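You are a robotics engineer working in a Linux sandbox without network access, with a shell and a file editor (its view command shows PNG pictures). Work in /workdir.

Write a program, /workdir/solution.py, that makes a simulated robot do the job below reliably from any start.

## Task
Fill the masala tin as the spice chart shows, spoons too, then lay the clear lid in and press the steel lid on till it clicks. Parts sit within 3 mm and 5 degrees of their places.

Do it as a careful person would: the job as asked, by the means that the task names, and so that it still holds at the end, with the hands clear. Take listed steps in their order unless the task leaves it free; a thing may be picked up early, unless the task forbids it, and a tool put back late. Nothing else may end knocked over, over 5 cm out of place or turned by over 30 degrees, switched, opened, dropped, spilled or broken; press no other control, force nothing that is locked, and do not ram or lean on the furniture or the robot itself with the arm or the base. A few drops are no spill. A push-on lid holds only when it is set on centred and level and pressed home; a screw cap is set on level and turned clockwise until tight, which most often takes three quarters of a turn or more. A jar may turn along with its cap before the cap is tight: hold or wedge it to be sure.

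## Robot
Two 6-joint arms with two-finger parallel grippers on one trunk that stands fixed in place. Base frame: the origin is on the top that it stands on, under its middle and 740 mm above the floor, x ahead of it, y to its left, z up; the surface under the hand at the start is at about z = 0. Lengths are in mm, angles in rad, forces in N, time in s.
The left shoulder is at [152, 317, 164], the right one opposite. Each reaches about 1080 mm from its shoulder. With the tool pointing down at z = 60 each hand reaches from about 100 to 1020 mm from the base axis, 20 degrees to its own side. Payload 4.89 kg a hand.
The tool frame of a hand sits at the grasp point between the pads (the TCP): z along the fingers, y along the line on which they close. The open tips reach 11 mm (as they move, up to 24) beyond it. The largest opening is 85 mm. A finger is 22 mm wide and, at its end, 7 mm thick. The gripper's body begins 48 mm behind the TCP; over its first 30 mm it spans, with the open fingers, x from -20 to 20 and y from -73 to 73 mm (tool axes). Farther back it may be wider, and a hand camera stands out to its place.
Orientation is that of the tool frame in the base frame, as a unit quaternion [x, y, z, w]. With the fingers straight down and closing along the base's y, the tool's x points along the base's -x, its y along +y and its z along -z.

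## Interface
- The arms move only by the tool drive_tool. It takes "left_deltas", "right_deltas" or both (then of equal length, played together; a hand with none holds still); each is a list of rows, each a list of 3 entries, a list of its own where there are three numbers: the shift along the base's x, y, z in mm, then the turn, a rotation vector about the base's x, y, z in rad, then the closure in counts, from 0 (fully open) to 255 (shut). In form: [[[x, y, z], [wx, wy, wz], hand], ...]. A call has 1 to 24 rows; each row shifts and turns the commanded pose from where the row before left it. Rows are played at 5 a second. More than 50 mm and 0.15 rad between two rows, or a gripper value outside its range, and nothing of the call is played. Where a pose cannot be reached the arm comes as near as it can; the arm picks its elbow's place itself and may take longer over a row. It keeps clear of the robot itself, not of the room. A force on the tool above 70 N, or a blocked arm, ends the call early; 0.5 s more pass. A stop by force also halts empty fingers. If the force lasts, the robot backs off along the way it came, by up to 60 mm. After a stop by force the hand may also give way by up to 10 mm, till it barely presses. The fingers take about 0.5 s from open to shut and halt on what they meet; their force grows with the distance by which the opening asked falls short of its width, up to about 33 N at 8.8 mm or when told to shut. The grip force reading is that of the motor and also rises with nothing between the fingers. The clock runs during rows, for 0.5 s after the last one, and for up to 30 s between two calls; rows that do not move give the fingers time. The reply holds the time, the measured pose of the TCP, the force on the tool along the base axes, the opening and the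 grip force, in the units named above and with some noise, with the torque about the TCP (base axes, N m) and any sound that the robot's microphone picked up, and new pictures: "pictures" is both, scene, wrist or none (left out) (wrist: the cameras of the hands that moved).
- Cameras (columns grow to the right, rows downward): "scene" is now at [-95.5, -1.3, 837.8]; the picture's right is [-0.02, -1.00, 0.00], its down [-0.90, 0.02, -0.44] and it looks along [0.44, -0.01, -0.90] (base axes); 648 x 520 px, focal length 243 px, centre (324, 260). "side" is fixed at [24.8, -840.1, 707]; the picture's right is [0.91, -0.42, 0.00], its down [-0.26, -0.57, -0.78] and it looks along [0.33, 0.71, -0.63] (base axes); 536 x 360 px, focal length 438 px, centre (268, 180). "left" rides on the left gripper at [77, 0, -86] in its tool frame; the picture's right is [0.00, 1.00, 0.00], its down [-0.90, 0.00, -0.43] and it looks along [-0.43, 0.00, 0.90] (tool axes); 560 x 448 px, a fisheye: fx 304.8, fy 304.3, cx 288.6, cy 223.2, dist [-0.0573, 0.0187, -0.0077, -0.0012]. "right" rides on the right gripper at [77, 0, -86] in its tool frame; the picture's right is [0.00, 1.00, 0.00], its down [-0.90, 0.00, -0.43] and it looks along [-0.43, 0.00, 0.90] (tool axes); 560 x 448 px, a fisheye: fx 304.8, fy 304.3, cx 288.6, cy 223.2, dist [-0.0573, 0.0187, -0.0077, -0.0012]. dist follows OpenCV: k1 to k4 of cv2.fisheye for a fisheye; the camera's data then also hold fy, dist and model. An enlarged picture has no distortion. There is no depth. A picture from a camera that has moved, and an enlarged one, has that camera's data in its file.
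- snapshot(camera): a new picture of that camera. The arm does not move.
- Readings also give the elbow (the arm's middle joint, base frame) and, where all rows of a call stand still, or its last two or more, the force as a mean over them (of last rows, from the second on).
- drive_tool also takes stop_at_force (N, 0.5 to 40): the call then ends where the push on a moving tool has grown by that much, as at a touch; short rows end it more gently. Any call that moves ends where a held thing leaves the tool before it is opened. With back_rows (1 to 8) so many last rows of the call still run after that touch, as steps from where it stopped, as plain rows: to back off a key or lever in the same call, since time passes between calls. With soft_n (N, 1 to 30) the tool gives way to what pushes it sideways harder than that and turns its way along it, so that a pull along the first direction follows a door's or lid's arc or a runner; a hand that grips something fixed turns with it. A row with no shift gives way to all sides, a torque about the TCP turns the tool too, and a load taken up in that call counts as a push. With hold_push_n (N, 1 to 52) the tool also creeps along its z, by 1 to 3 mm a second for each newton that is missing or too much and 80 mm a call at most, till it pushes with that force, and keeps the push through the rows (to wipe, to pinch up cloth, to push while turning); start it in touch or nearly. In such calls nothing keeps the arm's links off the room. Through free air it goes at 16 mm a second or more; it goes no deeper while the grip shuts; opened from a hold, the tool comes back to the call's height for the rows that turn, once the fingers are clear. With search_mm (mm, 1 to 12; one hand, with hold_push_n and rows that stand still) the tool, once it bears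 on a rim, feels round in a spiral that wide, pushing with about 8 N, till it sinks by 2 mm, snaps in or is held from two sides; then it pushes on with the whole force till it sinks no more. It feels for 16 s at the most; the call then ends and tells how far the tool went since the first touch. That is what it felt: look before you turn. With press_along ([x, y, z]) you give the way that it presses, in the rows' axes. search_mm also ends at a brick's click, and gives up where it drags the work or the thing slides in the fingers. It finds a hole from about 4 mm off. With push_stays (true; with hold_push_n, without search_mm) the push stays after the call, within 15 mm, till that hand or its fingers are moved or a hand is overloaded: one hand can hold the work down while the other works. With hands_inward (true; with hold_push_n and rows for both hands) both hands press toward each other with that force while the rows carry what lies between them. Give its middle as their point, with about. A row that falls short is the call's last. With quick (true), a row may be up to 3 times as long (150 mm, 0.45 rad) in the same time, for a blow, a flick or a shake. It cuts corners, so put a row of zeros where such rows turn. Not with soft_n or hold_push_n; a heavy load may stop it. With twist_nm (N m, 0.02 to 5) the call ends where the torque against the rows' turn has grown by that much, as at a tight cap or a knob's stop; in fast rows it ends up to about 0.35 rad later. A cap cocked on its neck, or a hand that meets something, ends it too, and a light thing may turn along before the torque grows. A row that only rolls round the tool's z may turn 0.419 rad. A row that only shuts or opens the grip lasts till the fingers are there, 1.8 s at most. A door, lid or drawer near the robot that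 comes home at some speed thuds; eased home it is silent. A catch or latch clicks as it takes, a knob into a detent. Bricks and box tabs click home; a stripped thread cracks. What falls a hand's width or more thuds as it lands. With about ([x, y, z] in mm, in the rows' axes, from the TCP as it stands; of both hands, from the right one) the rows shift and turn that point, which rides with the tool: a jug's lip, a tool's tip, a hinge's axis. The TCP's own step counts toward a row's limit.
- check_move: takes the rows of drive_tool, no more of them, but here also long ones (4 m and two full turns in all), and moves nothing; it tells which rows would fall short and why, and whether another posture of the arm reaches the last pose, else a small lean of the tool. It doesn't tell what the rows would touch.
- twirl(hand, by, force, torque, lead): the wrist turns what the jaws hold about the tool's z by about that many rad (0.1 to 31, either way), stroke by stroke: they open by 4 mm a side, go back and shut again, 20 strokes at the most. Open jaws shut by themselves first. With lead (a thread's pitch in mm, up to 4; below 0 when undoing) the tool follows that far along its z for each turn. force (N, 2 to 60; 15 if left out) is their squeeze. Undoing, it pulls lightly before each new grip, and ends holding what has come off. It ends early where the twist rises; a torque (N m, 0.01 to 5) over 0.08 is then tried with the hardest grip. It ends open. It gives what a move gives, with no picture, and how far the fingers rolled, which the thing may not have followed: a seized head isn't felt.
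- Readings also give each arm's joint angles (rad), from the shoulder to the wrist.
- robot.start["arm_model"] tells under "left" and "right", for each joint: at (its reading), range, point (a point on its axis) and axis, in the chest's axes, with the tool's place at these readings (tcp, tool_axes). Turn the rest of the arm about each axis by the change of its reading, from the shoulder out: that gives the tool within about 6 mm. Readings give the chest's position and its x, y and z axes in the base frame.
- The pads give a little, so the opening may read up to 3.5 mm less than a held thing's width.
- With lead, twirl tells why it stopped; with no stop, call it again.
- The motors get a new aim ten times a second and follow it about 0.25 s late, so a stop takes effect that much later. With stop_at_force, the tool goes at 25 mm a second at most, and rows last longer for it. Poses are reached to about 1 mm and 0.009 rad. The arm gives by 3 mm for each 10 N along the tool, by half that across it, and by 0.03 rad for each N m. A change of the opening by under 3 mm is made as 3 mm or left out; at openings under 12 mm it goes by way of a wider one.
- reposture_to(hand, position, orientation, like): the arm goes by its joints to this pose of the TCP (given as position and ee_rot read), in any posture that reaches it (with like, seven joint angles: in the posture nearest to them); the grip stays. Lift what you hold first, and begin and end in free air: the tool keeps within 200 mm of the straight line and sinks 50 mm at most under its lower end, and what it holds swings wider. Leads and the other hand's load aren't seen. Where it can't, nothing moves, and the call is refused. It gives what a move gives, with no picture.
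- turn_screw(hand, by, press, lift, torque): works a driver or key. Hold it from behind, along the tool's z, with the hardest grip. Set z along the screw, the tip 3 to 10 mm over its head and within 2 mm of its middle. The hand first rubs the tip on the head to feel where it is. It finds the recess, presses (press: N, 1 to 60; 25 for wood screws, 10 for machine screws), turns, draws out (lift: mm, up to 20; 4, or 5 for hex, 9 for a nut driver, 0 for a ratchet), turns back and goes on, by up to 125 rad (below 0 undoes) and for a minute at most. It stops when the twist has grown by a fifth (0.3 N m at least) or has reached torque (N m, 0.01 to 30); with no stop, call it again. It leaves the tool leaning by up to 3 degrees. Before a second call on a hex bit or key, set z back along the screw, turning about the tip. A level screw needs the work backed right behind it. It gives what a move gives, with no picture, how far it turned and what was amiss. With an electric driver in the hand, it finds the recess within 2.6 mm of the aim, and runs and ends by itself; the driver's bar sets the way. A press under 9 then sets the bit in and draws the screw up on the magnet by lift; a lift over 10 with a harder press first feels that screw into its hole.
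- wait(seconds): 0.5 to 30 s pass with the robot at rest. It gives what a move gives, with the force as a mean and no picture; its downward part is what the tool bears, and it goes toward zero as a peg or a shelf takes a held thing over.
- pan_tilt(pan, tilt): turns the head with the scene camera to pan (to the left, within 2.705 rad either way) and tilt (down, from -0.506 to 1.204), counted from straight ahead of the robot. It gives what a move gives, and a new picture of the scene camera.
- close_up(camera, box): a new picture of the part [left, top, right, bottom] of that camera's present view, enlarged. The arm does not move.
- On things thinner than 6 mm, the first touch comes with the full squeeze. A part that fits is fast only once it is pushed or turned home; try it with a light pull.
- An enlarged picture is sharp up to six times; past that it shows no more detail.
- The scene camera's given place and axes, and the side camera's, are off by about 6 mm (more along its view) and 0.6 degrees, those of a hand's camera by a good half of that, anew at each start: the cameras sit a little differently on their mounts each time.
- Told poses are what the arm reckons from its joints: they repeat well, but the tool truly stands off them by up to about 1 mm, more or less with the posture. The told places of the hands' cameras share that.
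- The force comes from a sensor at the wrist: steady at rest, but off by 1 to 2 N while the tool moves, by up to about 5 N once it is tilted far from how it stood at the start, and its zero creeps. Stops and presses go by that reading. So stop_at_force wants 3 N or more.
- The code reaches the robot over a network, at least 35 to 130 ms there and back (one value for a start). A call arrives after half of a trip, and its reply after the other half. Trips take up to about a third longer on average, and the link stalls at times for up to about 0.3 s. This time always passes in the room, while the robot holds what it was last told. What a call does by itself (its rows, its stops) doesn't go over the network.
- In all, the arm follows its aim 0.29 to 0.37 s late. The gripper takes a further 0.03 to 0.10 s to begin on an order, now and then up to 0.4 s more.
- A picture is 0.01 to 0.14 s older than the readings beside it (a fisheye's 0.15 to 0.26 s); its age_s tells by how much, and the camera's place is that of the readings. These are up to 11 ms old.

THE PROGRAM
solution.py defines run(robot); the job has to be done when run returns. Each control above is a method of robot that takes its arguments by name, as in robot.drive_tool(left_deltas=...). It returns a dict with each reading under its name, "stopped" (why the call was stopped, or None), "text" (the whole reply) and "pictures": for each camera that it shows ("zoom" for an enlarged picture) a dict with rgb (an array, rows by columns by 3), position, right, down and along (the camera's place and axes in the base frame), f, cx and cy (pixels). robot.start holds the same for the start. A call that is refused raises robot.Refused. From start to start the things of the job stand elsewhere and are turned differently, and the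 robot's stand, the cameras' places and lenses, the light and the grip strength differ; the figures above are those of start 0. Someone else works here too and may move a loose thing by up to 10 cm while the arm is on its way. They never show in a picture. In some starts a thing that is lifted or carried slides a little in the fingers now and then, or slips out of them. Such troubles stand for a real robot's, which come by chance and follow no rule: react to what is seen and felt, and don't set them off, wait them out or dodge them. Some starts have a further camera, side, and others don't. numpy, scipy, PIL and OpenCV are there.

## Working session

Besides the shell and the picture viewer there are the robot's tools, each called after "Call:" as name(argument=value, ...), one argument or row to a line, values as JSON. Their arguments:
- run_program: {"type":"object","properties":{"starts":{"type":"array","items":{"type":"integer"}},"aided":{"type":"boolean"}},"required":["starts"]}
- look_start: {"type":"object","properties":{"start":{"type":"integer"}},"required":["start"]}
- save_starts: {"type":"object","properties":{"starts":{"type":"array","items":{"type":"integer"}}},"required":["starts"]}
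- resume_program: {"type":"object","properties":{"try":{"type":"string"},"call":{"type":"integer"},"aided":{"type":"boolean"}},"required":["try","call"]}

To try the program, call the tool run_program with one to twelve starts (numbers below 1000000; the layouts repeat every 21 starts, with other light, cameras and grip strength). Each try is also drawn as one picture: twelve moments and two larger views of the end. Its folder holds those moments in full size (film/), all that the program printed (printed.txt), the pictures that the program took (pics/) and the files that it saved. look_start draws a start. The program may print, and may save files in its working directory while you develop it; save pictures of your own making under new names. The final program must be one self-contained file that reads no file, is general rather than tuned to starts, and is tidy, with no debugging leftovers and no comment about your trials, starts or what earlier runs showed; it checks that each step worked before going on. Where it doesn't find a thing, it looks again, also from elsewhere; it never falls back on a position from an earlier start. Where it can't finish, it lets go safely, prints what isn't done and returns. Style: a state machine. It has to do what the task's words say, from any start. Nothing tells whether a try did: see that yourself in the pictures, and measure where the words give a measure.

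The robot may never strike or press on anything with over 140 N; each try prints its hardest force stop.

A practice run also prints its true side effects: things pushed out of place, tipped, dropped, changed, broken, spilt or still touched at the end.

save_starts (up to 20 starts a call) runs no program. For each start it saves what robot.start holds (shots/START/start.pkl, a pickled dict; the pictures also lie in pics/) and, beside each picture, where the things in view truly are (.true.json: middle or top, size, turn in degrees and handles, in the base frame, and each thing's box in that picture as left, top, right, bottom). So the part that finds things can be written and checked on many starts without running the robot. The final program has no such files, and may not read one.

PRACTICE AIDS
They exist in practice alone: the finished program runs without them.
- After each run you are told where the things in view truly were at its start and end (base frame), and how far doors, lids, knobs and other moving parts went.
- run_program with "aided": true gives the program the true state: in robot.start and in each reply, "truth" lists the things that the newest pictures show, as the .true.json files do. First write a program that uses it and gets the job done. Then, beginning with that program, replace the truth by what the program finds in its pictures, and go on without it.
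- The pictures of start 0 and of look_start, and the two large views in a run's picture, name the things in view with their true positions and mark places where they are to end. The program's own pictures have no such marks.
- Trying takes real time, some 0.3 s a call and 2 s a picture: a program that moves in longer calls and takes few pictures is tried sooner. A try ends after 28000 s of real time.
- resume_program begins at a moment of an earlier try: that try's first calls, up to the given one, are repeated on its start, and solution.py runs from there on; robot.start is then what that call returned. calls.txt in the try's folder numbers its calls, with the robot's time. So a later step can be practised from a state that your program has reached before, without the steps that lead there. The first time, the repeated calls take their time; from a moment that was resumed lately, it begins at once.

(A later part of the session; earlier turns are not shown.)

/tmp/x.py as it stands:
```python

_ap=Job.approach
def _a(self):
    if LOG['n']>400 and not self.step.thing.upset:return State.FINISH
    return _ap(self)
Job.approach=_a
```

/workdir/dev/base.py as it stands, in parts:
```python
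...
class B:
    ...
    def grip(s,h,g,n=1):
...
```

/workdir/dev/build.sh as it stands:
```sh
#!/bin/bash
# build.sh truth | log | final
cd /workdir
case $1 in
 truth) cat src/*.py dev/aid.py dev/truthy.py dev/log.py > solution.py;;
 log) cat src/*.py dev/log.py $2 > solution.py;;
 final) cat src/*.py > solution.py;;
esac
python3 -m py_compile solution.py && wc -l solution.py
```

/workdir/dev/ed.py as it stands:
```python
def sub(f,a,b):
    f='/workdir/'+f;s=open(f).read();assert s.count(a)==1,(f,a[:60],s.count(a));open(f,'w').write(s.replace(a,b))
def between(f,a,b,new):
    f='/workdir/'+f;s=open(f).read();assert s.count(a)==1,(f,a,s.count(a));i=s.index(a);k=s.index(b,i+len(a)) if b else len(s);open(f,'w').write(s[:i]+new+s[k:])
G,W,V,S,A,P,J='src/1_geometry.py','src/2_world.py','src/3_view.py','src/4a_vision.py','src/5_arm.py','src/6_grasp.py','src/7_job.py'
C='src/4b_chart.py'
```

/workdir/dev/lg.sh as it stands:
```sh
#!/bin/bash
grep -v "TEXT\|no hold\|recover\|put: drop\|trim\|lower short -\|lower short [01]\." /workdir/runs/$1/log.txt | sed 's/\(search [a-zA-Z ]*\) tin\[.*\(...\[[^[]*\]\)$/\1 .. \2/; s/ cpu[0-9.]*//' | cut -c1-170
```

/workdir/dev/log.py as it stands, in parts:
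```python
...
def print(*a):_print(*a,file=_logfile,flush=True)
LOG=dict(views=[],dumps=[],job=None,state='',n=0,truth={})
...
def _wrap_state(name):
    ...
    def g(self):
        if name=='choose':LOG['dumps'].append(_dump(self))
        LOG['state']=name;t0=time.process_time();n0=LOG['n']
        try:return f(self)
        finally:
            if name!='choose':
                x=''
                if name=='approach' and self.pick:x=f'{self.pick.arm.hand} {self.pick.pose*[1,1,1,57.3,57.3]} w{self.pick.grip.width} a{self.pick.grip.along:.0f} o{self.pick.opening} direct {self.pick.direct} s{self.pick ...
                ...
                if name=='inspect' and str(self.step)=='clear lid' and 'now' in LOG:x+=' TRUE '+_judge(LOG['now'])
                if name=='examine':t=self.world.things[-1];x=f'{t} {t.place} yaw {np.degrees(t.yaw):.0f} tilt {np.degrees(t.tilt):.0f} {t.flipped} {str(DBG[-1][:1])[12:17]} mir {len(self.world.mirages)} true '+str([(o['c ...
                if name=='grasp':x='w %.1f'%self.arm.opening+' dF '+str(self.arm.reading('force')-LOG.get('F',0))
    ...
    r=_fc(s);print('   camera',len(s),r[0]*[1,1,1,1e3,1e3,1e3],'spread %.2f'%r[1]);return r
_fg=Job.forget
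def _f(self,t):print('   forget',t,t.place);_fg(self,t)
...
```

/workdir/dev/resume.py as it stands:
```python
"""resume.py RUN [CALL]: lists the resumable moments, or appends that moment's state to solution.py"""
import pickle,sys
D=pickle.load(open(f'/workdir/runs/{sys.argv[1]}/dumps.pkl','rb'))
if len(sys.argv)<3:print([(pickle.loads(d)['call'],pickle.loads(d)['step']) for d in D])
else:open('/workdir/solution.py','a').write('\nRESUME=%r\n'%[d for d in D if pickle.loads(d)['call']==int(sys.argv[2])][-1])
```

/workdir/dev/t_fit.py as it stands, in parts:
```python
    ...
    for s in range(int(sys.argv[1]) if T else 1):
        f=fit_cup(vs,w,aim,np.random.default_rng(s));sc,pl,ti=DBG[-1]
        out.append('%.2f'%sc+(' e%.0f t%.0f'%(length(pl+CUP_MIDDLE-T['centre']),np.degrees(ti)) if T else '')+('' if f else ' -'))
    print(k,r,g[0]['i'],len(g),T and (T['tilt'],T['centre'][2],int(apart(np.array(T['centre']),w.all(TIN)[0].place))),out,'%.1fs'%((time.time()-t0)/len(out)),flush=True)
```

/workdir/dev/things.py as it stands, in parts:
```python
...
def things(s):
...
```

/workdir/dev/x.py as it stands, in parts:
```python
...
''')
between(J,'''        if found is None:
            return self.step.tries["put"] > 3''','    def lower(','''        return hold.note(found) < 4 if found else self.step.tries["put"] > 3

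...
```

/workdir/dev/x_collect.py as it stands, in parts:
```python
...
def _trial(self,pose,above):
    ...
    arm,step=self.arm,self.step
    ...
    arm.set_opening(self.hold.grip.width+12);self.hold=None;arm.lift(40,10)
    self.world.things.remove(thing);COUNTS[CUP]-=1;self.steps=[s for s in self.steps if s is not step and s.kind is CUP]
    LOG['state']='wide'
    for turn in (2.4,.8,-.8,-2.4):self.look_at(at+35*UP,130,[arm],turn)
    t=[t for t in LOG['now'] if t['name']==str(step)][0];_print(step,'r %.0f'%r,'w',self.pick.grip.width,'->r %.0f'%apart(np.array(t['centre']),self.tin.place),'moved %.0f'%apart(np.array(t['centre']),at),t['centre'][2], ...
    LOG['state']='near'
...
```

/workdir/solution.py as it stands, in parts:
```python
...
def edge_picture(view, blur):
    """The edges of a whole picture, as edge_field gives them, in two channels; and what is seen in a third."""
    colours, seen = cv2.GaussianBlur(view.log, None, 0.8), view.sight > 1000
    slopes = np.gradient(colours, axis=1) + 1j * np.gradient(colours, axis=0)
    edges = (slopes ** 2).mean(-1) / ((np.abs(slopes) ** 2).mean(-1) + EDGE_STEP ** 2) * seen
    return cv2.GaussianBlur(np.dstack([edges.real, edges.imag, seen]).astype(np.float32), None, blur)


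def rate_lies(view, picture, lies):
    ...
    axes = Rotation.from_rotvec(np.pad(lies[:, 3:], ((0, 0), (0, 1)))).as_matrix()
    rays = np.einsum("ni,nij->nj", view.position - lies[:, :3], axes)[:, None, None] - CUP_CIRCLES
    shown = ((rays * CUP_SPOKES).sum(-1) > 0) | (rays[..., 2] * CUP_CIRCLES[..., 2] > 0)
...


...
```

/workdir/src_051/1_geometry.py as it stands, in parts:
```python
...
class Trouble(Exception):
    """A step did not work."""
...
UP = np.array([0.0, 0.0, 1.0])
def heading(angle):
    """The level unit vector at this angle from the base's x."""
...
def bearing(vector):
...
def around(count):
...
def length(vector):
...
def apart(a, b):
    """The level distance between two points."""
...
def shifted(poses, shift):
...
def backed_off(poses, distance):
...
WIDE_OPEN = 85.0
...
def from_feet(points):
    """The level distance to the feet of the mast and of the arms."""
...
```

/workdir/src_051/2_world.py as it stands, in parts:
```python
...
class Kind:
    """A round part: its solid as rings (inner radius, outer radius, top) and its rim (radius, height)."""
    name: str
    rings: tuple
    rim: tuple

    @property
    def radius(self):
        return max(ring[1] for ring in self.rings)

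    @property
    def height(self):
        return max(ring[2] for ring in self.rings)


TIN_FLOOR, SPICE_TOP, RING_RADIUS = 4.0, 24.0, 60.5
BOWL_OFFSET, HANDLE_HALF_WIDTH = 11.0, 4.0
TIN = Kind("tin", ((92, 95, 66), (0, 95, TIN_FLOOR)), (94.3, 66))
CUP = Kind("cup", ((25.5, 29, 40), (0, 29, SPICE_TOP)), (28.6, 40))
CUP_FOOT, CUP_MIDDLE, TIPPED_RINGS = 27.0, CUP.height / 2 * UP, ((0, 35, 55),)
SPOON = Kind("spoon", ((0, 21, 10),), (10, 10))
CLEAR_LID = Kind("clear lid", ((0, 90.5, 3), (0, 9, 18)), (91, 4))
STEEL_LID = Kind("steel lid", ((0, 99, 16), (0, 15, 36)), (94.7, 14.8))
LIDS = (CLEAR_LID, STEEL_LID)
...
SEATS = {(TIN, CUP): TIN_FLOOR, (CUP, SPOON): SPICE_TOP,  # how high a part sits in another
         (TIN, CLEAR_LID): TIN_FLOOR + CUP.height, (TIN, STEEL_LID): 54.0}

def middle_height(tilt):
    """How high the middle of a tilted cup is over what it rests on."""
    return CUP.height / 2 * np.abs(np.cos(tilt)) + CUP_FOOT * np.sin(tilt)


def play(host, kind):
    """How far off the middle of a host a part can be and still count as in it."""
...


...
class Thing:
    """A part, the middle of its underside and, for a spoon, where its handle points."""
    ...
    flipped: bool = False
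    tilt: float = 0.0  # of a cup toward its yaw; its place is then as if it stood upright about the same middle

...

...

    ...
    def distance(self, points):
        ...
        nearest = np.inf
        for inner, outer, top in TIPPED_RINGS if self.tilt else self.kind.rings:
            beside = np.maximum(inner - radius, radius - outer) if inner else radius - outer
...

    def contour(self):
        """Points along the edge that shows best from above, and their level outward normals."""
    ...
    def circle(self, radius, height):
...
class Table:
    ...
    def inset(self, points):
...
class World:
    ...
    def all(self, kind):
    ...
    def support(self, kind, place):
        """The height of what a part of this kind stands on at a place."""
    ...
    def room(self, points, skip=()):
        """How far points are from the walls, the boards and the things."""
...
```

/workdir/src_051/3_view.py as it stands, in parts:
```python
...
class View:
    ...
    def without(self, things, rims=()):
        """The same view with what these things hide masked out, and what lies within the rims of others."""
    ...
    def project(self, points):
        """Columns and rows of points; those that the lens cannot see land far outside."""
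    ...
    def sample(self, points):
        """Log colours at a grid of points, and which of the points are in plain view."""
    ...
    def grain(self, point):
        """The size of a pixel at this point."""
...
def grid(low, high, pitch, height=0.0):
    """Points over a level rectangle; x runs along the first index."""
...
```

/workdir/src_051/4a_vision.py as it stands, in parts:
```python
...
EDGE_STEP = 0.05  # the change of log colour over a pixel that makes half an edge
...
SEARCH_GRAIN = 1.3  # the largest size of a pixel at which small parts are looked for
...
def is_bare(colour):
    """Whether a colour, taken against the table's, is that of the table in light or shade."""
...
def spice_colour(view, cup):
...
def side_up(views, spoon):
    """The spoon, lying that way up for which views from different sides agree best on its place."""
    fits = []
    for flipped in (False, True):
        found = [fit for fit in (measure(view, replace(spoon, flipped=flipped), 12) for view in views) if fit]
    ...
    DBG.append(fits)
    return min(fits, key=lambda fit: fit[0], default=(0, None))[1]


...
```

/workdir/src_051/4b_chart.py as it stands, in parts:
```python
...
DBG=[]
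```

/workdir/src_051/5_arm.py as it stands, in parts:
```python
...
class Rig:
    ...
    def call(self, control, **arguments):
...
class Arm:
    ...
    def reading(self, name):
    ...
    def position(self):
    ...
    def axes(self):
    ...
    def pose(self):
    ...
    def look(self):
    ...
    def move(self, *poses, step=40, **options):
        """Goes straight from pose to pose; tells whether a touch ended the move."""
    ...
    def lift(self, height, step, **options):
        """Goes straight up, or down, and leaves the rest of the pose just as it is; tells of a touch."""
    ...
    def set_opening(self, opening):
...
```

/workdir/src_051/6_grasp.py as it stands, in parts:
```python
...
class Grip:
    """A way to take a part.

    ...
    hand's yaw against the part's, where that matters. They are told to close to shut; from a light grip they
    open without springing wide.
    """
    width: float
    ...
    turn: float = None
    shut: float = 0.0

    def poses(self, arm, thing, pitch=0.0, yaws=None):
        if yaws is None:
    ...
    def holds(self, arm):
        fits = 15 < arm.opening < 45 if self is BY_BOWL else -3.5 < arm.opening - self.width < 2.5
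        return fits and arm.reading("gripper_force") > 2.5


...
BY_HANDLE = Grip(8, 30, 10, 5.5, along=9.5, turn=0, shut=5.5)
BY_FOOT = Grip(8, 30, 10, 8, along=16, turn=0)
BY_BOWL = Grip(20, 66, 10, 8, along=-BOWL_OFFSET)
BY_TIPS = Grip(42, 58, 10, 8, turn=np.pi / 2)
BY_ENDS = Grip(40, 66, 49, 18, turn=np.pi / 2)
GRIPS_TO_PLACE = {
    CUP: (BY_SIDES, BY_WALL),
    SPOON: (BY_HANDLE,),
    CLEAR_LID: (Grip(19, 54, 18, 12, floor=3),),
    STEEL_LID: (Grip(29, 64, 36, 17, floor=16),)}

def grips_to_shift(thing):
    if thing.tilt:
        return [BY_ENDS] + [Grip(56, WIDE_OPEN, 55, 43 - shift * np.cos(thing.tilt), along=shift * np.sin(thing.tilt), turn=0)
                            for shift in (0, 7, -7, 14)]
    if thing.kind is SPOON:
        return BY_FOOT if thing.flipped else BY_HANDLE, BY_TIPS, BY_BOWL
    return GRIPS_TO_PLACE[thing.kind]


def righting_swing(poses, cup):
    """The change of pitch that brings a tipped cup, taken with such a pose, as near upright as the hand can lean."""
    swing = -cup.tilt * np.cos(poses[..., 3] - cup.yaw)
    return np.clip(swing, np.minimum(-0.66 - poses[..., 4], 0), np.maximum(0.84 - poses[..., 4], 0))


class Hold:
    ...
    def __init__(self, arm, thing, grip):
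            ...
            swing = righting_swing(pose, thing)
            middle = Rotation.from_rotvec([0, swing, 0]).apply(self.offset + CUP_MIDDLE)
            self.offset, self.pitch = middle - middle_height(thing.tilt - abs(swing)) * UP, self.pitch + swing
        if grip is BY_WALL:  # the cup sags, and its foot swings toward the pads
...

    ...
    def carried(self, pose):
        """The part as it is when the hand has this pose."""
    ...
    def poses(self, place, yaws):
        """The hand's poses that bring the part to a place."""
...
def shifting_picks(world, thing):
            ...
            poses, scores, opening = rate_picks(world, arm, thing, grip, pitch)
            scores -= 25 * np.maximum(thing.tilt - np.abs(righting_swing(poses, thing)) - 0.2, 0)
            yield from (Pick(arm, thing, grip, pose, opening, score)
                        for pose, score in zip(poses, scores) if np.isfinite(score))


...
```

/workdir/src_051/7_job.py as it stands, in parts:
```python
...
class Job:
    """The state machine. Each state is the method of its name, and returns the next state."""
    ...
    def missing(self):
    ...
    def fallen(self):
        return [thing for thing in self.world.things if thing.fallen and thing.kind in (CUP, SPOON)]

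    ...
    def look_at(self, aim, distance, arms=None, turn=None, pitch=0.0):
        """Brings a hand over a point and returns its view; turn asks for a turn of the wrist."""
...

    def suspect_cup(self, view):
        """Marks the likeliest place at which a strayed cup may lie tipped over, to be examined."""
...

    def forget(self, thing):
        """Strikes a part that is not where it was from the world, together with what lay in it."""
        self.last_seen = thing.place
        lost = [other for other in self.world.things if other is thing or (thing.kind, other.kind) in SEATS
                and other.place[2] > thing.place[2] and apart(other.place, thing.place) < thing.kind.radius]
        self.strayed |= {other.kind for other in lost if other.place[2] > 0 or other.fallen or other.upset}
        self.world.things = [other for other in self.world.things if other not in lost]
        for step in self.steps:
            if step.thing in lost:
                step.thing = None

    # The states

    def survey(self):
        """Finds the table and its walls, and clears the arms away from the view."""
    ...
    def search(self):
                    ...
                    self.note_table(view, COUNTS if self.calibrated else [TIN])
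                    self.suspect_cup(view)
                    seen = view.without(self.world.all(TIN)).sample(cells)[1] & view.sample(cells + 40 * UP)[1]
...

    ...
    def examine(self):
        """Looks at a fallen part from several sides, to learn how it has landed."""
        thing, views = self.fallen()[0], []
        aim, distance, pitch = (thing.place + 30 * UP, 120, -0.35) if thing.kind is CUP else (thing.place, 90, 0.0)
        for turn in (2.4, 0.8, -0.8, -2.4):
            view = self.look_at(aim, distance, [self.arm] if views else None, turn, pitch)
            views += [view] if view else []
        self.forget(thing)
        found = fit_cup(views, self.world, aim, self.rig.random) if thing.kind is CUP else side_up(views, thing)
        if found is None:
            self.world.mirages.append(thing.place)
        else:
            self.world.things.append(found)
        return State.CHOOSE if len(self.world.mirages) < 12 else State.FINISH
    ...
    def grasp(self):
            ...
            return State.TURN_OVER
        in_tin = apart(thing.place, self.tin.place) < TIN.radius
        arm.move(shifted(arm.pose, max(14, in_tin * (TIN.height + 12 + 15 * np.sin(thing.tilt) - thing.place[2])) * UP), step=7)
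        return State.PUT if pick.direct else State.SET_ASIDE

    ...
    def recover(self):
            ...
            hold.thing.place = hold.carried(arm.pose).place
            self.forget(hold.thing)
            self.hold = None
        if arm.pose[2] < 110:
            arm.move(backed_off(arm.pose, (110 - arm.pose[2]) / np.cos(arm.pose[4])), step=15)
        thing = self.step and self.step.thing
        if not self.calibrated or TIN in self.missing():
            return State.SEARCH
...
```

```bash
cd /workdir/dev && cat > ../src/4c_tipped.py <<'E'


# ---------------------------------------------------------------------------------- parts that have landed askew

SPOKES = heading(around(24))
HANDLE_LOOP = np.clip(SPOKES * [1.1, 3, 0], -1, 1) * [11, HANDLE_HALF_WIDTH, 0] + [10, 0, SPOON.height]
LOOPS = {  # the edges of each kind
    CUP: [28.6 * SPOKES + 40 * UP, 27 * SPOKES, 26.3 * SPOKES + SPICE_TOP * UP],
    SPOON: [10 * SPOKES + [-BOWL_OFFSET, 0, 10], 6.5 * SPOKES + [-BOWL_OFFSET, 0, 0], HANDLE_LOOP],
    CLEAR_LID: [91 * SPOKES + 3 * UP, 9 * SPOKES + 18 * UP],
    STEEL_LID: [94.7 * SPOKES + 14.8 * UP, 99 * SPOKES, 15 * SPOKES + 36 * UP]}
STEEPEST = {CUP: 1.53, SPOON: np.pi, CLEAR_LID: 0.45, STEEL_LID: 0.45}
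FIT_ROUNDS = (  # the blur of the edges in pixels, how many lies are kept, and how often each is varied
    (3.5, 2000, 20), (2.5, 500, 30), (1.8, 120, 60), (1.2, 30, 100), (0.8, 10, 200), (0.5, 1, 1))


@dataclass
class Lies:
    """A batch of ways in which a part might lie: where its middle is, and its own axes."""
    kind: Kind
    middles: np.ndarray
    axes: np.ndarray

    @classmethod
    def scattered(cls, world, kind, centre, random, reach=95, count=200_000):
        """Lies on the table or on the tin's floor, or perched in the tin or on its rim."""
        least = np.cos(STEEPEST[kind])
        tilts = np.arccos(least + (1 - least) * random.uniform(-0.3, 1.1, count).clip(0, 1))
        ways, spins, sides = random.uniform(-np.pi, np.pi, (3, count))
        lies = cls(kind, centre * [1, 1, 0] + reach * np.sqrt(random.random((count, 1))) * heading(sides),
                   Rotation.from_euler("ZYZ", np.column_stack([ways, tilts, spins])).as_matrix())
        lies.middles[:, 2] = -(lies.axes[:, 2] @ (np.concatenate(LOOPS[kind]) - kind.middle).T).min(1)
        for tin in world.all(TIN):
            perches = TIN_FLOOR + random.uniform(-60 if kind is CUP else 20, 62, count).clip(0)
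            lies.middles[:, 2] += perches * (apart(lies.middles, tin.place) < TIN.radius)
        return lies

    def __getitem__(self, index):
        return Lies(self.kind, self.middles[index], self.axes[index])

    @property
    def tilts(self):
        return np.arccos(self.axes[..., 2, 2].clip(-1, 1))

    def varied(self, spread, random):
        """The lies, each moved by about so many mm; a third of a cup's have its mouth and foot changed over."""
        turns = random.normal(0, spread / self.kind.radius, self.middles.shape)
        turns[::3, 0] += np.pi * (self.kind is CUP)
        return Lies(self.kind, random.normal(self.middles, spread), self.axes @ Rotation.from_rotvec(turns).as_matrix())

    def rate(self, view, picture):
        """How well the edges of a picture bear out each lie."""
        loops = np.array(LOOPS[self.kind])
        points = loops - self.kind.middle
        rays = np.einsum("ni,nij->nj", view.position - self.middles, self.axes)[:, None, None] - points
        shown = ((rays * SPOKES).sum(-1) > 0) | ((rays[..., 2] > 0) == (loops[..., 2] > 0))
        if self.kind is CUP:
            to_mouth = (CUP.height - SPICE_TOP) / np.maximum(rays[:, 2, :, 2:], 1)
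            shown[:, 2] = apart(loops[2] + to_mouth * rays[:, 2], UP) < 25
        pixels = view.project(self.middles[:, None] + points.reshape(-1, 3) @ self.axes.transpose(0, 2, 1))
        edges = cv2.remap(picture, pixels.astype(np.float32), None, cv2.INTER_LINEAR).reshape(rays.shape)
        spots = (pixels @ [1, 1j]).reshape(shown.shape)
        along = np.roll(spots, 1, -1) - np.roll(spots, -1, -1) + 1e-6
        fits = -((edges @ [1, 1j, 0]) * along.conj() / along).real - 0.2 * edges[..., 2]
        girths = length(np.diff(loops, axis=1)).mean(1) * len(SPOKES)
        return ((shown * fits * np.abs(along)).sum(2) / (4 * girths)).sum(1) * view.grain(self.middles)


def edge_picture(view, world, blur):
    """The edges of a whole picture, as edge_field gives them, in two channels; and what is seen in a third.

    The tin's rim, which would pass for a lid, counts as not seen.
    """
    colours, seen = cv2.GaussianBlur(view.log, None, 0.8), (view.sight > 1000).astype(np.uint8)
    for tin in world.all(TIN):
        for pixel in view.project(tin.contour()[0]).astype(int):
            cv2.circle(seen, pixel, 7, 0, cv2.FILLED)
    slopes = np.gradient(colours, axis=1) + 1j * np.gradient(colours, axis=0)
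    edges = (slopes ** 2).mean(-1) / ((np.abs(slopes) ** 2).mean(-1) + EDGE_STEP ** 2) * seen
    return cv2.GaussianBlur(np.dstack([edges.real, edges.imag, seen]).astype(np.float32), None, blur)


def best_lie(views, world, kind, centre, random):
    """The lie near a centre that fits the views best, and its score."""
    lies = Lies.scattered(world, kind, centre, random)
    for blur, kept, copies in FIT_ROUNDS:
        steady = (lies.tilts < STEEPEST[kind] + 0.04 + 0.02 * blur) | (lies.tilts > np.pi - 0.1 - 0.05 * blur)
        lies = lies[steady & (np.minimum(world.room(lies.middles), from_feet(lies.middles)) > kind.middle[2] - 4)]
        if not len(lies.middles):
            return None, 0.0
        batches = [lies[first:first + 2000] for first in range(0, len(lies.middles), 2000)]
        pictures = [edge_picture(view, world, blur) for view in views]
        scores = np.mean([np.concatenate([batch.rate(view, picture) for batch in batches])
                          for view, picture in zip(views, pictures)], 0)
        scores[lies.tilts > STEEPEST[kind] + 1] *= 0.68  # an upright cup has all the edges of one that is upside down
        best = np.argsort(-scores)[:kept]
        lie, lies = lies[best[0]], lies[np.repeat(best, copies)].varied(0.9 * blur, random)
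    return lie, scores.max()


def find_askew(views, world, kind, centre, random):
    """A part near a centre that these views show and the world does not hold, however it lies."""
    others = [thing for thing in world.things if thing.kind is not TIN and (kind is CUP or thing.place[2] == 0)]
    views = [view.without(world.boards, rims=others) for view in views]
    lie, score = best_lie(views, world, kind, centre, random) if len(views) > 1 else (None, 0.0)
    DBG.append((score, lie and lie.middles.copy(), lie and lie.tilts))
    if lie is None or score < 0.21 + 0.06 * max(np.cos(lie.tilts), 0):
        return None
    thing = Thing(kind, lie.middles - kind.middle, bearing(lie.axes[:, 2]), tilt=lie.tilts)
    if kind is SPOON:
        downhill = -np.sign(lie.axes[2, 0]) * lie.axes[:, 0]
        thing.yaw, thing.tilt = bearing(downhill), np.arcsin(-downhill[2])
    elif thing.tilt * kind.radius < 8 and thing.place[2] < world.support(kind, thing.place) + 3.5:
        thing.place[2], thing.tilt = world.support(kind, thing.place), 0.0
    if kind is CUP:
        thing.colours = [np.zeros(3)] if thing.tilt else [spice_colour(view, thing) for view in views]
    return thing


def odd_spots(view, world):
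    """Places on the table where something at least as large as a cup shows that the world does not hold."""
    points = grid(view.position - 300, view.position + 300, 4)
    colours, seen = view.without(world.things + world.boards).sample(points)
    seen &= (view.grain(points) < SEARCH_GRAIN) & (world.table.inset(points) > 30) & (from_feet(points) > 20)
    odd = seen & ~is_bare(0.8 * (cv2.GaussianBlur(colours, None, 1) - view.table_colour))
    hidden = points[ndimage.uniform_filter(odd.astype(float), 8) > 0.8]
    return (hidden + (view.position - hidden) * CUP.radius / view.position[2]) * [1, 1, 0]
E
python3 - <<'E'
from ed import *
sub(W,'''    """A round part: its solid as rings (inner radius, outer radius, top) and its rim (radius, height)."""
    name: str
    rings: tuple
    rim: tuple
''','''    """A round part: its solid as rings (inner radius, outer radius, top) and its rim (radius, height).

    waist is the height of its middle or, for a lid, of its knob's middle.
    """
    name: str
    rings: tuple
    rim: tuple
    waist: float

    @property
    def middle(self):
        return self.waist * UP
''')
sub(W,'''        return max(ring[2] for ring in self.rings)
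''','''        return max(ring[2] for ring in self.rings)

    def middle_height(self, tilt):
        """How high its middle is over what it rests on, when it is tilted."""
        return self.waist * np.abs(np.cos(tilt)) + self.radius * np.sin(tilt)
''')
sub(W,'(94.3, 66))','(94.3, 66), 33)');sub(W,'(28.6, 40))','(28.6, 40), 20)');sub(W,'(10, 10))','(10, 10), 5)');sub(W,'(91, 4))','(91, 4), 11)');sub(W,'(94.7, 14.8))','(94.7, 14.8), 27)')
sub(W,'CUP_FOOT, CUP_MIDDLE, TIPPED_RINGS = 27.0, CUP.height / 2 * UP, ((0, 35, 55),)\n','TIPPED_CUP_RINGS = ((0, 35, 55),)\n')
between(W,'def middle_height(tilt):\n    """How high the middle of a tilted cup','def play(','')
sub(W,'TIPPED_RINGS if self.tilt else','TIPPED_CUP_RINGS if self.tilt and self.kind is CUP else')
sub(W,'# of a cup toward its yaw; its place is then as if it stood upright about the same middle','# toward its yaw, if it lies askew; its place is then as if it lay level about the same middle')
sub(P,'self.offset + CUP_MIDDLE','self.offset + thing.kind.middle')
sub(P,'''            self.offset, self.pitch = middle - middle_height(thing.tilt - abs(swing)) * UP, self.pitch + swing''','''            self.offset = middle - thing.kind.middle_height(thing.tilt - abs(swing)) * UP
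            self.pitch += swing''')
E
sed -i 's/f=fit_cup(vs,w,aim,np.random.default_rng(s));sc,pl,ti=DBG\[-1\]/f=find_askew(vs,w,CUP,aim,np.random.default_rng(s));sc,pl,ti=DBG[-1]/; s/pl+CUP_MIDDLE/pl/' t_fit.py; timeout 580 python3 t_fit.py 2 8 12 29 37 44 26 32 13 30 5 47 3 0 23
```

```text
0 044_start37 1 4 None ['0.02 -'] 6.1s
3 045_start34 40 4 (0, 20.0, 124) ['0.26 e2 t2 -', '0.27 e2 t1'] 8.3s
5 045_start34 87 4 (0, 24.0, 60) ['0.20 e4 t4 -', '0.20 e2 t1 -'] 6.0s
8 045_start35 64 4 (87, 32.0, 59) ['0.17 e2 t89 -', '0.17 e1 t88 -'] 5.2s
12 045_start35 103 4 (180, 20.0, 207) ['0.19 e2 t179 -', '0.19 e2 t178 -'] 8.3s
13 045_start35 108 4 None ['0.01 -'] 4.7s
23 045_start38 37 4 (0, 86.0, 91) ['0.25 e1 t1 -', '0.24 e1 t1 -'] 5.8s
26 045_start39 38 4 (61, 36.0, 61) ['0.20 e3 t61 -', '0.20 e3 t60 -'] 6.1s
29 045_start39 89 4 (87, 32.0, 59) ['0.20 e2 t88 -', '0.20 e2 t88 -'] 4.6s
30 045_start39 99 4 None ['0.02 -'] 7.4s
32 045_start39 112 4 None ['0.00 -'] 7.6s
37 045_start39 174 4 (87, 32.0, 59) ['0.15 e2 t87 -', '0.15 e2 t88 -'] 5.3s
44 045_start45 36 4 (87, 32.0, 47) ['0.19 e2 t88 -', '0.19 e1 t88 -'] 5.7s
47 045_start45 82 4 (0, 20.0, 141) ['0.22 e3 t3 -', '0.22 e4 t4 -'] 8.5s
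```

```bash
cd /workdir/dev && python3 - <<'E'
from ed import *
T='src/4c_tipped.py'
sub(T,'/ (4 * girths)','/ (2 * girths)')
sub(T,'score < 0.21 + 0.06 * max(np.cos(lie.tilts), 0)','score < 0.22')
sub(J,'if thing.fallen and thing.kind in (CUP, SPOON)]','if thing.fallen]')
between(J,'    def suspect_cup(self, view):','    def forget(','''    def suspect(self, view):
        """Marks the likeliest place at which a strayed part may lie askew, to be examined."""
        kinds = [kind for kind in self.missing() if kind in self.strayed]
        if kinds and TIN not in self.missing() and not self.fallen():
            places = [np.r_[place[:2], 20] for place in (self.last_seen, self.tin.place, *odd_spots(view, self.world))
                      if all(apart(place, mirage) > 50 for mirage in self.world.mirages)]
            places.sort(key=lambda place: apart(place, self.last_seen))
            self.world.things += [Thing(kinds[0], place, fallen=True) for place in places[:1]]

''')
sub(J,'self.suspect_cup(view)','self.suspect(view)')
between(J,'        thing, views = self.fallen()[0], []','        if found is None:\n            self.world.mirages','''        thing, views = self.fallen()[0], []
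        kind = thing.kind
        distance, pitch = (85, 0.0) if kind is SPOON else (110 + kind.radius / 2, -0.35)
        for turn in (2.4, 0.8, -0.8, -2.4):
            view = self.look_at(thing.place + kind.middle, distance, [self.arm] if views else None, turn, pitch)
            views += [view] if view else []
        self.world.things.remove(thing)
        self.unbind([thing])
        self.strayed.add(kind)
        found = kind is SPOON and side_up(views, thing) or find_askew(views, self.world, kind, thing.place, self.rig.random)
''')
sub(J,'''        self.world.things.remove(thing)
        self.unbind([thing])
        self.strayed.add(kind)
''','''        self.strike([thing])
''')
between(J,'''        self.last_seen = thing.place
''','    # The states','''        self.last_seen = thing.place
        self.strike([thing] + [other for other in self.world.things if (thing.kind, other.kind) in SEATS
                               and other.place[2] > thing.place[2] and apart(other.place, thing.place) < thing.kind.radius])

    def strike(self, lost):
        self.strayed |= {thing.kind for thing in lost if thing.place[2] > 0 or thing.fallen or thing.upset}
        self.world.things = [thing for thing in self.world.things if thing not in lost]
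        for step in self.steps:
            if step.thing in lost:
                step.thing = None

''')
sub(J,'''        in_tin = apart(thing.place, self.tin.place) < TIN.radius
        arm.move(shifted(arm.pose, max(14, in_tin * (TIN.height + 12 + 15 * np.sin(thing.tilt) - thing.place[2])) * UP), step=7)
''','''        by_tin = apart(thing.place, self.tin.place) < TIN.radius + thing.upset * thing.kind.radius
        lowest = thing.place[2] + thing.kind.waist - thing.kind.middle_height(thing.tilt)
        arm.move(shifted(arm.pose, max(14, by_tin * (TIN.height + 12 - lowest)) * UP), step=7)
''')
sub(J,'''            self.forget(hold.thing)
            self.hold = None
''','''            self.forget(hold.thing)
            self.hold = self.tin_seen_by = None
''')
sub(J,'if not self.calibrated or TIN in self.missing():','if not self.calibrated or self.missing():')
sub(J,'''        if arm.pose[2] < 110:
            arm.move(backed_off(arm.pose, (110 - arm.pose[2])''','''        if arm.pose[2] < 150:
            arm.move(backed_off(arm.pose, (150 - arm.pose[2])''')
sub(S,'''    return min(fits, key=lambda fit: fit[0], default=(0, None))[1]
''','''    return min(fits, key=lambda fit: fit[0])[1]
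''')
sub(S,'''    """The spoon, lying that way up for which views from different sides agree best on its place."""
    fits = []
''','''    """The spoon, lying that way up for which views from different sides agree on its place."""
    fits = [(1.8, None)]
''')
sub(P,'''    open without springing wide.
''','''    open without springing wide. leeway bounds how far from width they may come to rest.
''')
sub(P,'''    shut: float = 0.0
''','''    shut: float = 0.0
    leeway: tuple = (-3.5, 2.5)
''')
sub(P,'''        fits = 15 < arm.opening < 45 if self is BY_BOWL else -3.5 < arm.opening - self.width < 2.5
        return fits and arm.reading("gripper_force") > 2.5
''','''        return self.leeway[0] < arm.opening - self.width < self.leeway[1] and arm.reading("gripper_force") > 2.5
''')
sub(P,'along=-BOWL_OFFSET)','along=-BOWL_OFFSET, leeway=(-5, 25))')
between(P,'def grips_to_shift(thing):','def righting_swing','''def grips_to_shift(thing):
    """The grips that do to move a part as it lies."""
    kind, cosine, sine = thing.kind, np.cos(thing.tilt), np.sin(thing.tilt)
    if kind in LIDS:
        return [replace(grip, turn=0 if thing.tilt > 0.1 else None) for grip in GRIPS_TO_PLACE[kind]]
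    if kind is CUP and thing.tilt > 0.1:
        return [BY_ENDS] + [Grip(56, WIDE_OPEN, 55, 43 - shift * cosine, along=shift * sine, turn=0)
                            for shift in (0, 7, -7, 14)]
    if kind is SPOON and thing.tilt:
        return [Grip(8, 36, 30, 28 - shift * sine, along=-shift * cosine, turn=0, leeway=(-7.3, 15))
                for shift in (0, 6, 12)]
    return GRIPS_TO_PLACE[CUP] if kind is CUP else [BY_FOOT if thing.flipped else BY_HANDLE, BY_TIPS, BY_BOWL]


''')
between(P,'def righting_swing','    return np.clip(swing','''def righting_swing(poses, thing):
    """The change of pitch that brings a tilted part, taken with such a pose, as near level as the hand can lean."""
    swing = -thing.tilt * np.cos(poses[..., 3] - thing.yaw)
''')
sub(P,'''            scores -= 25 * np.maximum(thing.tilt - np.abs(righting_swing(poses, thing)) - 0.2, 0)
''','''            swing = righting_swing(poses, thing)
            scores -= 25 * np.maximum(thing.tilt - np.abs(swing) - 0.2, 0)
            scores -= 150 * (thing.kind in LIDS) * thing.tilt * np.abs(pitch + swing)  # a knob is best taken along its axis
''')
E
python3 - <<'E'
s=open('/workdir/dev/log.py').read()
s=s.replace("{str(DBG[-1][:1])[12:17]}","")
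s=s.replace("_fg=Job.forget","""_fa=find_askew
def find_askew(views,world,kind,centre,random):
    r=_fa(views,world,kind,centre,random);print('   askew',kind.name,centre,'views',[v.index for v in views],'score %.2f'%DBG[-1][0],DBG[-1][1]);return r
_su0=side_up
def side_up(views,spoon):
    r=_su0(views,spoon);print('   side',[(round(float(a),1),b.flipped) for a,b in DBG[-1][1:]]);return r
_fg=Job.forget""")
open('/workdir/dev/log.py','w').write(s)
E
cat > x_riml.py <<'E'

_set_in=Job.set_in
RNG=np.random.default_rng()
XN={CLEAR_LID:NC,STEEL_LID:NS}
def _trial(self,pose,above):
    arm,step=self.arm,self.step
    if not XN.get(step.kind):return _set_in(self,pose,above)
    XN[step.kind]-=1;step.tries.clear();self.troubles.clear();step.failed.clear()
    r=RNG.uniform(5,185);out=heading(RNG.uniform(-1.5,1.5))
    try:arm.move(shifted(above,r*out+4*UP))
    except Trouble:pass
    at=self.hold.carried(arm.pose).place*[1,1,0]
    arm.set_opening(self.hold.grip.width+12);arm.lift(25,10);arm.set_opening(0)
    v=arm.look()
    t=[t for t in self.rig.call('pan_tilt',pan=0,tilt=1.15)['truth']+v.truth if t['name']==('clear inner lid' if step.kind is CLEAR_LID else 'masala tin lid')]
    for f in (print,_print):
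        f('DROP',LOG['n'],step,'r %.0f'%r,*(['->r %.0f'%apart(np.array(t[0]['centre']),self.tin.place),'moved %.0f'%apart(np.array(t[0]['centre']),at),t[0]['centre'][2],t[0]['tilt']] if t else []))
    raise Trouble('dropped')
Job.set_in=_trial
E
sed 's/NC/4/;s/NS/4/' x_riml.py > /tmp/x.py; ./build.sh log /tmp/x.py; python3 resume.py 051_start56 | grep -o "([0-9]*, '[a-z]* \(spoon\|lid\)')"
```

```text
2344 solution.py
(263, 'chilli spoon')
(288, 'turmeric spoon')
(302, 'turmeric spoon')
(327, 'clear lid')
(343, 'steel lid')
(349, 'steel lid')
(372, 'steel lid')
```

```bash
cd /workdir/dev && python3 resume.py 051_start56 302
```

```text
(no output)
```

Call:
resume_program(
  try="051_start56",
  call=302,
  aided=true,
)

```text
start 56: the program ran to its end; ended at 1034 s after 389 calls; force stops 0; side effects: none; picture: runs/052_start56/film.png
truly, at the start (base frame, mm): masala tin middle [321.0, 69.0, 33.0], turned -106.0 degrees; salt cup middle [108.0, -9.0, 20.0], turned 21.0 degrees; turmeric cup middle [119.0, 88.0, 20.0], turned 9.0 degrees; mustard cup middle [502.0, 284.0, 20.0], turned 155.0 degrees; coriander cup middle [267.0, 245.0, 20.0], turned -119.0 degrees; chilli cup middle [369.0, 252.0, 20.0], turned -98.0 degrees; cardamom cup middle [469.0, -43.0, 20.0], turned -67.0 degrees; cumin cup middle [484.0, 193.0, 20.0], turned 13.0 degrees; spice spoon middle [502.0, 86.0, 5.0], turned -23.0 degrees; spice spoon middle [539.0, 454.0, 5.0], turned 18.0 degrees; clear inner lid middle [366.0, 488.0, 9.0], turned -77.0 degrees; masala tin lid middle [140.0, -224.0, 18.0], turned -161.0 degrees; spice chart middle [605.0, -174.0, 133.0], turned -101.0 degrees; masala tin leaflet middle [699.0, 258.0, 133.0], turned -107.0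 degrees
truly, at the end (base frame, mm): masala tin middle [321.0, 69.0, 33.0], turned -106.0 degrees; salt cup middle [322.0, 70.0, 24.0], turned 33.0 degrees; turmeric cup middle [262.0, 82.0, 24.0], turned 52.0 degrees; mustard cup middle [280.0, 25.0, 24.0], turned 170.0 degrees; coriander cup middle [339.0, 11.0, 24.0], turned -167.0 degrees; chilli cup middle [380.0, 56.0, 24.0], turned -94.0 degrees; cardamom cup middle [361.0, 114.0, 24.0], turned -70.0 degrees; cumin cup middle [304.0, 127.0, 24.0], turned -61.0 degrees; spice spoon middle [379.0, 55.0, 33.0], turned -103.0 degrees; spice spoon middle [261.0, 84.0, 33.0], turned -103.0 degrees; clear inner lid middle [320.0, 70.0, 53.0], turned -157.0 degrees; masala tin lid middle [321.0, 69.0, 72.0], turned -90.0 degrees
DROP 328 clear lid r 15 ->r 1 moved 14 53.0 0
DROP 388 steel lid r 185 ->r 142 moved 42 55.0 23
DROP 464 steel lid r 173 ->r 156 moved 17 53.0 22
DROP 539 steel lid r 162 ->r 157 moved 9 53.0 22
DROP 609 steel lid r 35 ->r 40 moved 5 80.0 8
JUDGE salt 1.4 ring [0.2 0.3 0.5 0.2 1.1 1.1] yaw -12.6 spoons [(1.3, 0, 33.0), (2.0, 0, 33.0)] lids [(1.4, 53.0), (0.0, 72.0)] tilts []
closed True troubles ['dropped'] tries turmeric spoon:ap1pu1nu1
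```

```bash
cd /workdir/dev && cat > l2.sh <<'E'
#!/bin/bash
r=${1:-$(ls /workdir/runs | tail -1)}
/workdir/dev/lg.sh $r | sed 's/saltcu.*cardcu:[0-9.]*//; s/chilsp.*turmsp:[^ ]*//; s/  */ /g' | grep -v "^ forget\|grasp [a-z]* [a-z]* w\|\] t[0-9]* put" | cut -c1-165
E
chmod +x l2.sh; sed -i 's/cut -c1-170/cut -c1-260/' lg.sh; ./l2.sh
```

```text
[302] t444 approach clear lid left [364.3 486.2 30. 39. 0. ] w19 a0 o54 direct True s49
[303] t446 inspect clear lid TRUE salt 1.0 ring [1. 1.3 0.4 0.6 0.7 1.5] yaw -13.0 spoons [(1.0, 0, 33.0), (1.1, 0, 33.0)] lids [(421.4, 9.0), (3
[306] t451 approach clear lid left [364.8 486.9 30. 39. 0. ] w19 a0 o54 direct True s49
DROP 328 clear lid r 15 ->r 1 moved 14 53.0 0
[329] t475 search clear lid .. cle[316. 68.]
 askew clear lid [316.3 68.3 44. ] views [8, 9, 10, 11] score 0.56 [317.6 69.2 54.3]
[333] t491 examine clear lid clear lid [317.6 69.2 44. ] yaw -160 tilt 0 False mir 0 true [([321.0, 69.0, 33.0], 0), ([322.0, 69.0, 24.0], 0), ([320.0, 69.0, 53.0], 
[345] t509 approach steel lid right [ 140.8 -221.4 43.4 72. 15. ] w29 a0 o64 direct False s24
[355] t521 set_aside steel lid 
[360] t521 approach steel lid right [ 200.5 -190.5 42.3 30. 0. ] w29 a0 o64 direct True s47
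[361] t526 inspect steel lid cl:1.6
[366] t531 approach steel lid right [ 199.8 -191.3 42.3 30. 0. ] w29 a0 o64 direct True s47
DROP 388 steel lid r 185 ->r 142 moved 42 55.0 23
[389] t556 search steel lid .. ste[494. 4.]
 askew steel lid [493.7 3.5 20. ] views [22, 23, 24, 25] score 0.83 [454.7 13.7 61.1]
[393] t573 examine steel lid steel lid [454.7 13.7 34.1] yaw -23 tilt 22 False mir 0 true [([453.0, 15.0, 55.0], 23)]
[405] t594 approach steel lid left [459.8 11.5 77.9 -22.6 27. ] w29 a0 o64 direct False s17
[416] t609 set_aside steel lid 
 askew steel lid [ 339.6 -190.4 0. ] views [28, 29, 30, 31] score 1.03 [ 338.4 -190.5 25.7]
[421] t628 examine steel lid steel lid [ 338.4 -190.5 0. ] yaw -97 tilt 0 False mir 0 true [([340.0, -191.0, 18.0], 0)]
[434] t642 approach steel lid right [ 338.4 -190.5 42.3 18. 0. ] w29 a0 o64 direct True s48
[437] t646 inspect steel lid cl:1.4
[440] t650 approach steel lid right [ 339.4 -190.9 42.3 18. 0. ] w29 a0 o64 direct True s48
DROP 464 steel lid r 173 ->r 156 moved 17 53.0 22
[465] t678 search steel lid .. ste[471. -15.]
 askew steel lid [471. -14.6 20. ] views [40, 41, 42, 43] score 0.81 [457.6 -9.4 59.5]
[469] t694 examine steel lid steel lid [457.6 -9.4 32.5] yaw -31 tilt 21 False mir 0 true [([456.0, -8.0, 53.0], 22)]
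[481] t714 approach steel lid left [460.3 -11. 75.9 -30.5 15. ] w29 a0 o64 direct False s18
[492] t729 set_aside steel lid 
 askew steel lid [ 339.5 -189.7 0. ] views [46, 47, 48, 49] score 1.03 [ 338.6 -189.5 25.6]
[497] t747 examine steel lid steel lid [ 338.6 -189.5 0. ] yaw 171 tilt 0 False mir 0 true [([340.0, -190.0, 18.0], 0)]
[510] t762 approach steel lid right [ 338.6 -189.5 42.3 18. 0. ] w29 a0 o64 direct True s48
[513] t767 inspect steel lid cl:1.3
[516] t771 approach steel lid right [ 339.2 -190.5 42.3 18. 0. ] w29 a0 o64 direct True s48
DROP 539 steel lid r 162 ->r 157 moved 9 53.0 22
[540] t798 search steel lid .. ste[470. 132.]
 askew steel lid [469.6 132.5 20. ] views [58, 59, 60, 61] score 0.74 [464.3 137.7 59. ]
[544] t814 examine steel lid steel lid [464.3 137.7 32. ] yaw 25 tilt 20 False mir 0 true [([462.0, 137.0, 53.0], 22)]
[556] t829 approach steel lid right [467.1 139.1 75.4 25.4 15. ] w29 a0 o64 direct False s19
[564] t844 set_aside steel lid 
 askew steel lid [440.8 291.5 0. ] views [64, 65, 66, 67] score 1.03 [439.4 291. 25.8]
[569] t865 examine steel lid steel lid [439.4 291. 0. ] yaw -112 tilt 0 False mir 0 true [([441.0, 291.0, 18.0], 0)]
[583] t865 approach steel lid left [439.4 291. 42.3 -0. 0. ] w29 a0 o64 direct True s47
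[584] t878 inspect steel lid cl:1.3
[587] t884 approach steel lid left [439.2 291.2 42.3 -0. 0. ] w29 a0 o64 direct True s47
DROP 609 steel lid r 35 ->r 40 moved 5 80.0 8
[610] t908 search steel lid .. ste[346. 44.]
 askew steel lid [345.8 44.5 20. ] views [76, 77, 78, 79] score 0.77 [348.4 41.3 87. ]
[614] t924 examine steel lid steel lid [348.4 41.3 60. ] yaw -44 tilt 7 False mir 0 true [([350.0, 42.0, 80.0], 8)]
[626] t939 approach steel lid left [348.4 41.3 102.4 -44.4 0. ] w29 a0 o64 direct False s25
[634] t954 set_aside steel lid 
 askew steel lid [ 340.6 -190. 0. ] views [82, 83, 84, 85] score 1.03 [ 340. -190.4 25.4]
[639] t972 examine steel lid steel lid [ 340. -190.4 0. ] yaw -99 tilt 0 False mir 0 true [([342.0, -191.0, 18.0], 0)]
[652] t987 approach steel lid right [ 340. -190.4 42.3 18. 0. ] w29 a0 o64 direct True s48
[655] t993 inspect steel lid cl:1.3
[659] t997 approach steel lid right [ 340.4 -191.3 42.3 18. 0. ] w29 a0 o64 direct True s48
[678] t1018 inspect steel lid cl:1.3 st:0.0
[682] t1029 press steel lid 
The tin is filled and closed.
[688] t1033 finish steel lid 
```

```bash
cd /workdir; ls; ls dev src; wc -l src/*; cat dev/build.sh
```

```text
__pycache__
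dev
pics
runs
shots
solution.py
src
src_051
start0
v
dev:
aid.py
bad.pkl
base.py
bias.pkl
build.sh
cal.pkl
calib.py
ed.py
ex.pkl
fitself.py
kin0.py
l2.sh
lay.py
lg.sh
load.py
log.py
mont.py
patch.py
resume.py
room.py
showv.py
slips.py
sv.py
t1.py
t_R.py
t_bias.py
t_bias2.py
t_boards.py
t_col.py
t_cups.py
t_est.py
t_est2.py
t_fit.py
t_flip.py
t_kind.py
t_kind2.py
t_measure.py
t_odd.py
t_plan.py
t_prof.py
t_rel.py
t_route.py
t_route2.py
t_scene.py
t_spoon.py
t_spoon2.py
t_stock.py
t_table.py
t_tin.py
t_tip.py
t_tip0.py
things.py
tile.py
tip.pkl
trace.py
truthy.py
why.py
x.py
x_collect.py
x_drag.py
x_drop.py
x_env.py
x_helix.py
x_rim.py
x_riml.py
x_rims.py
x_stop.py
xd.sh

src:
1_geometry.py
2_world.py
3_view.py
4a_vision.py
4b_chart.py
4c_tipped.py
5_arm.py
6_grasp.py
7_job.py
   195 src/1_geometry.py
   237 src/2_world.py
   139 src/3_view.py
   264 src/4a_vision.py
    76 src/4b_chart.py
   127 src/4c_tipped.py
   244 src/5_arm.py
   273 src/6_grasp.py
   654 src/7_job.py
  2209 total
#!/bin/bash
# build.sh truth | log | final
cd /workdir
case $1 in
 truth) cat src/*.py dev/aid.py dev/truthy.py dev/log.py > solution.py;;
 log) cat src/*.py dev/log.py $2 > solution.py;;
 final) cat src/*.py > solution.py;;
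esac
python3 -m py_compile solution.py && wc -l solution.py
```

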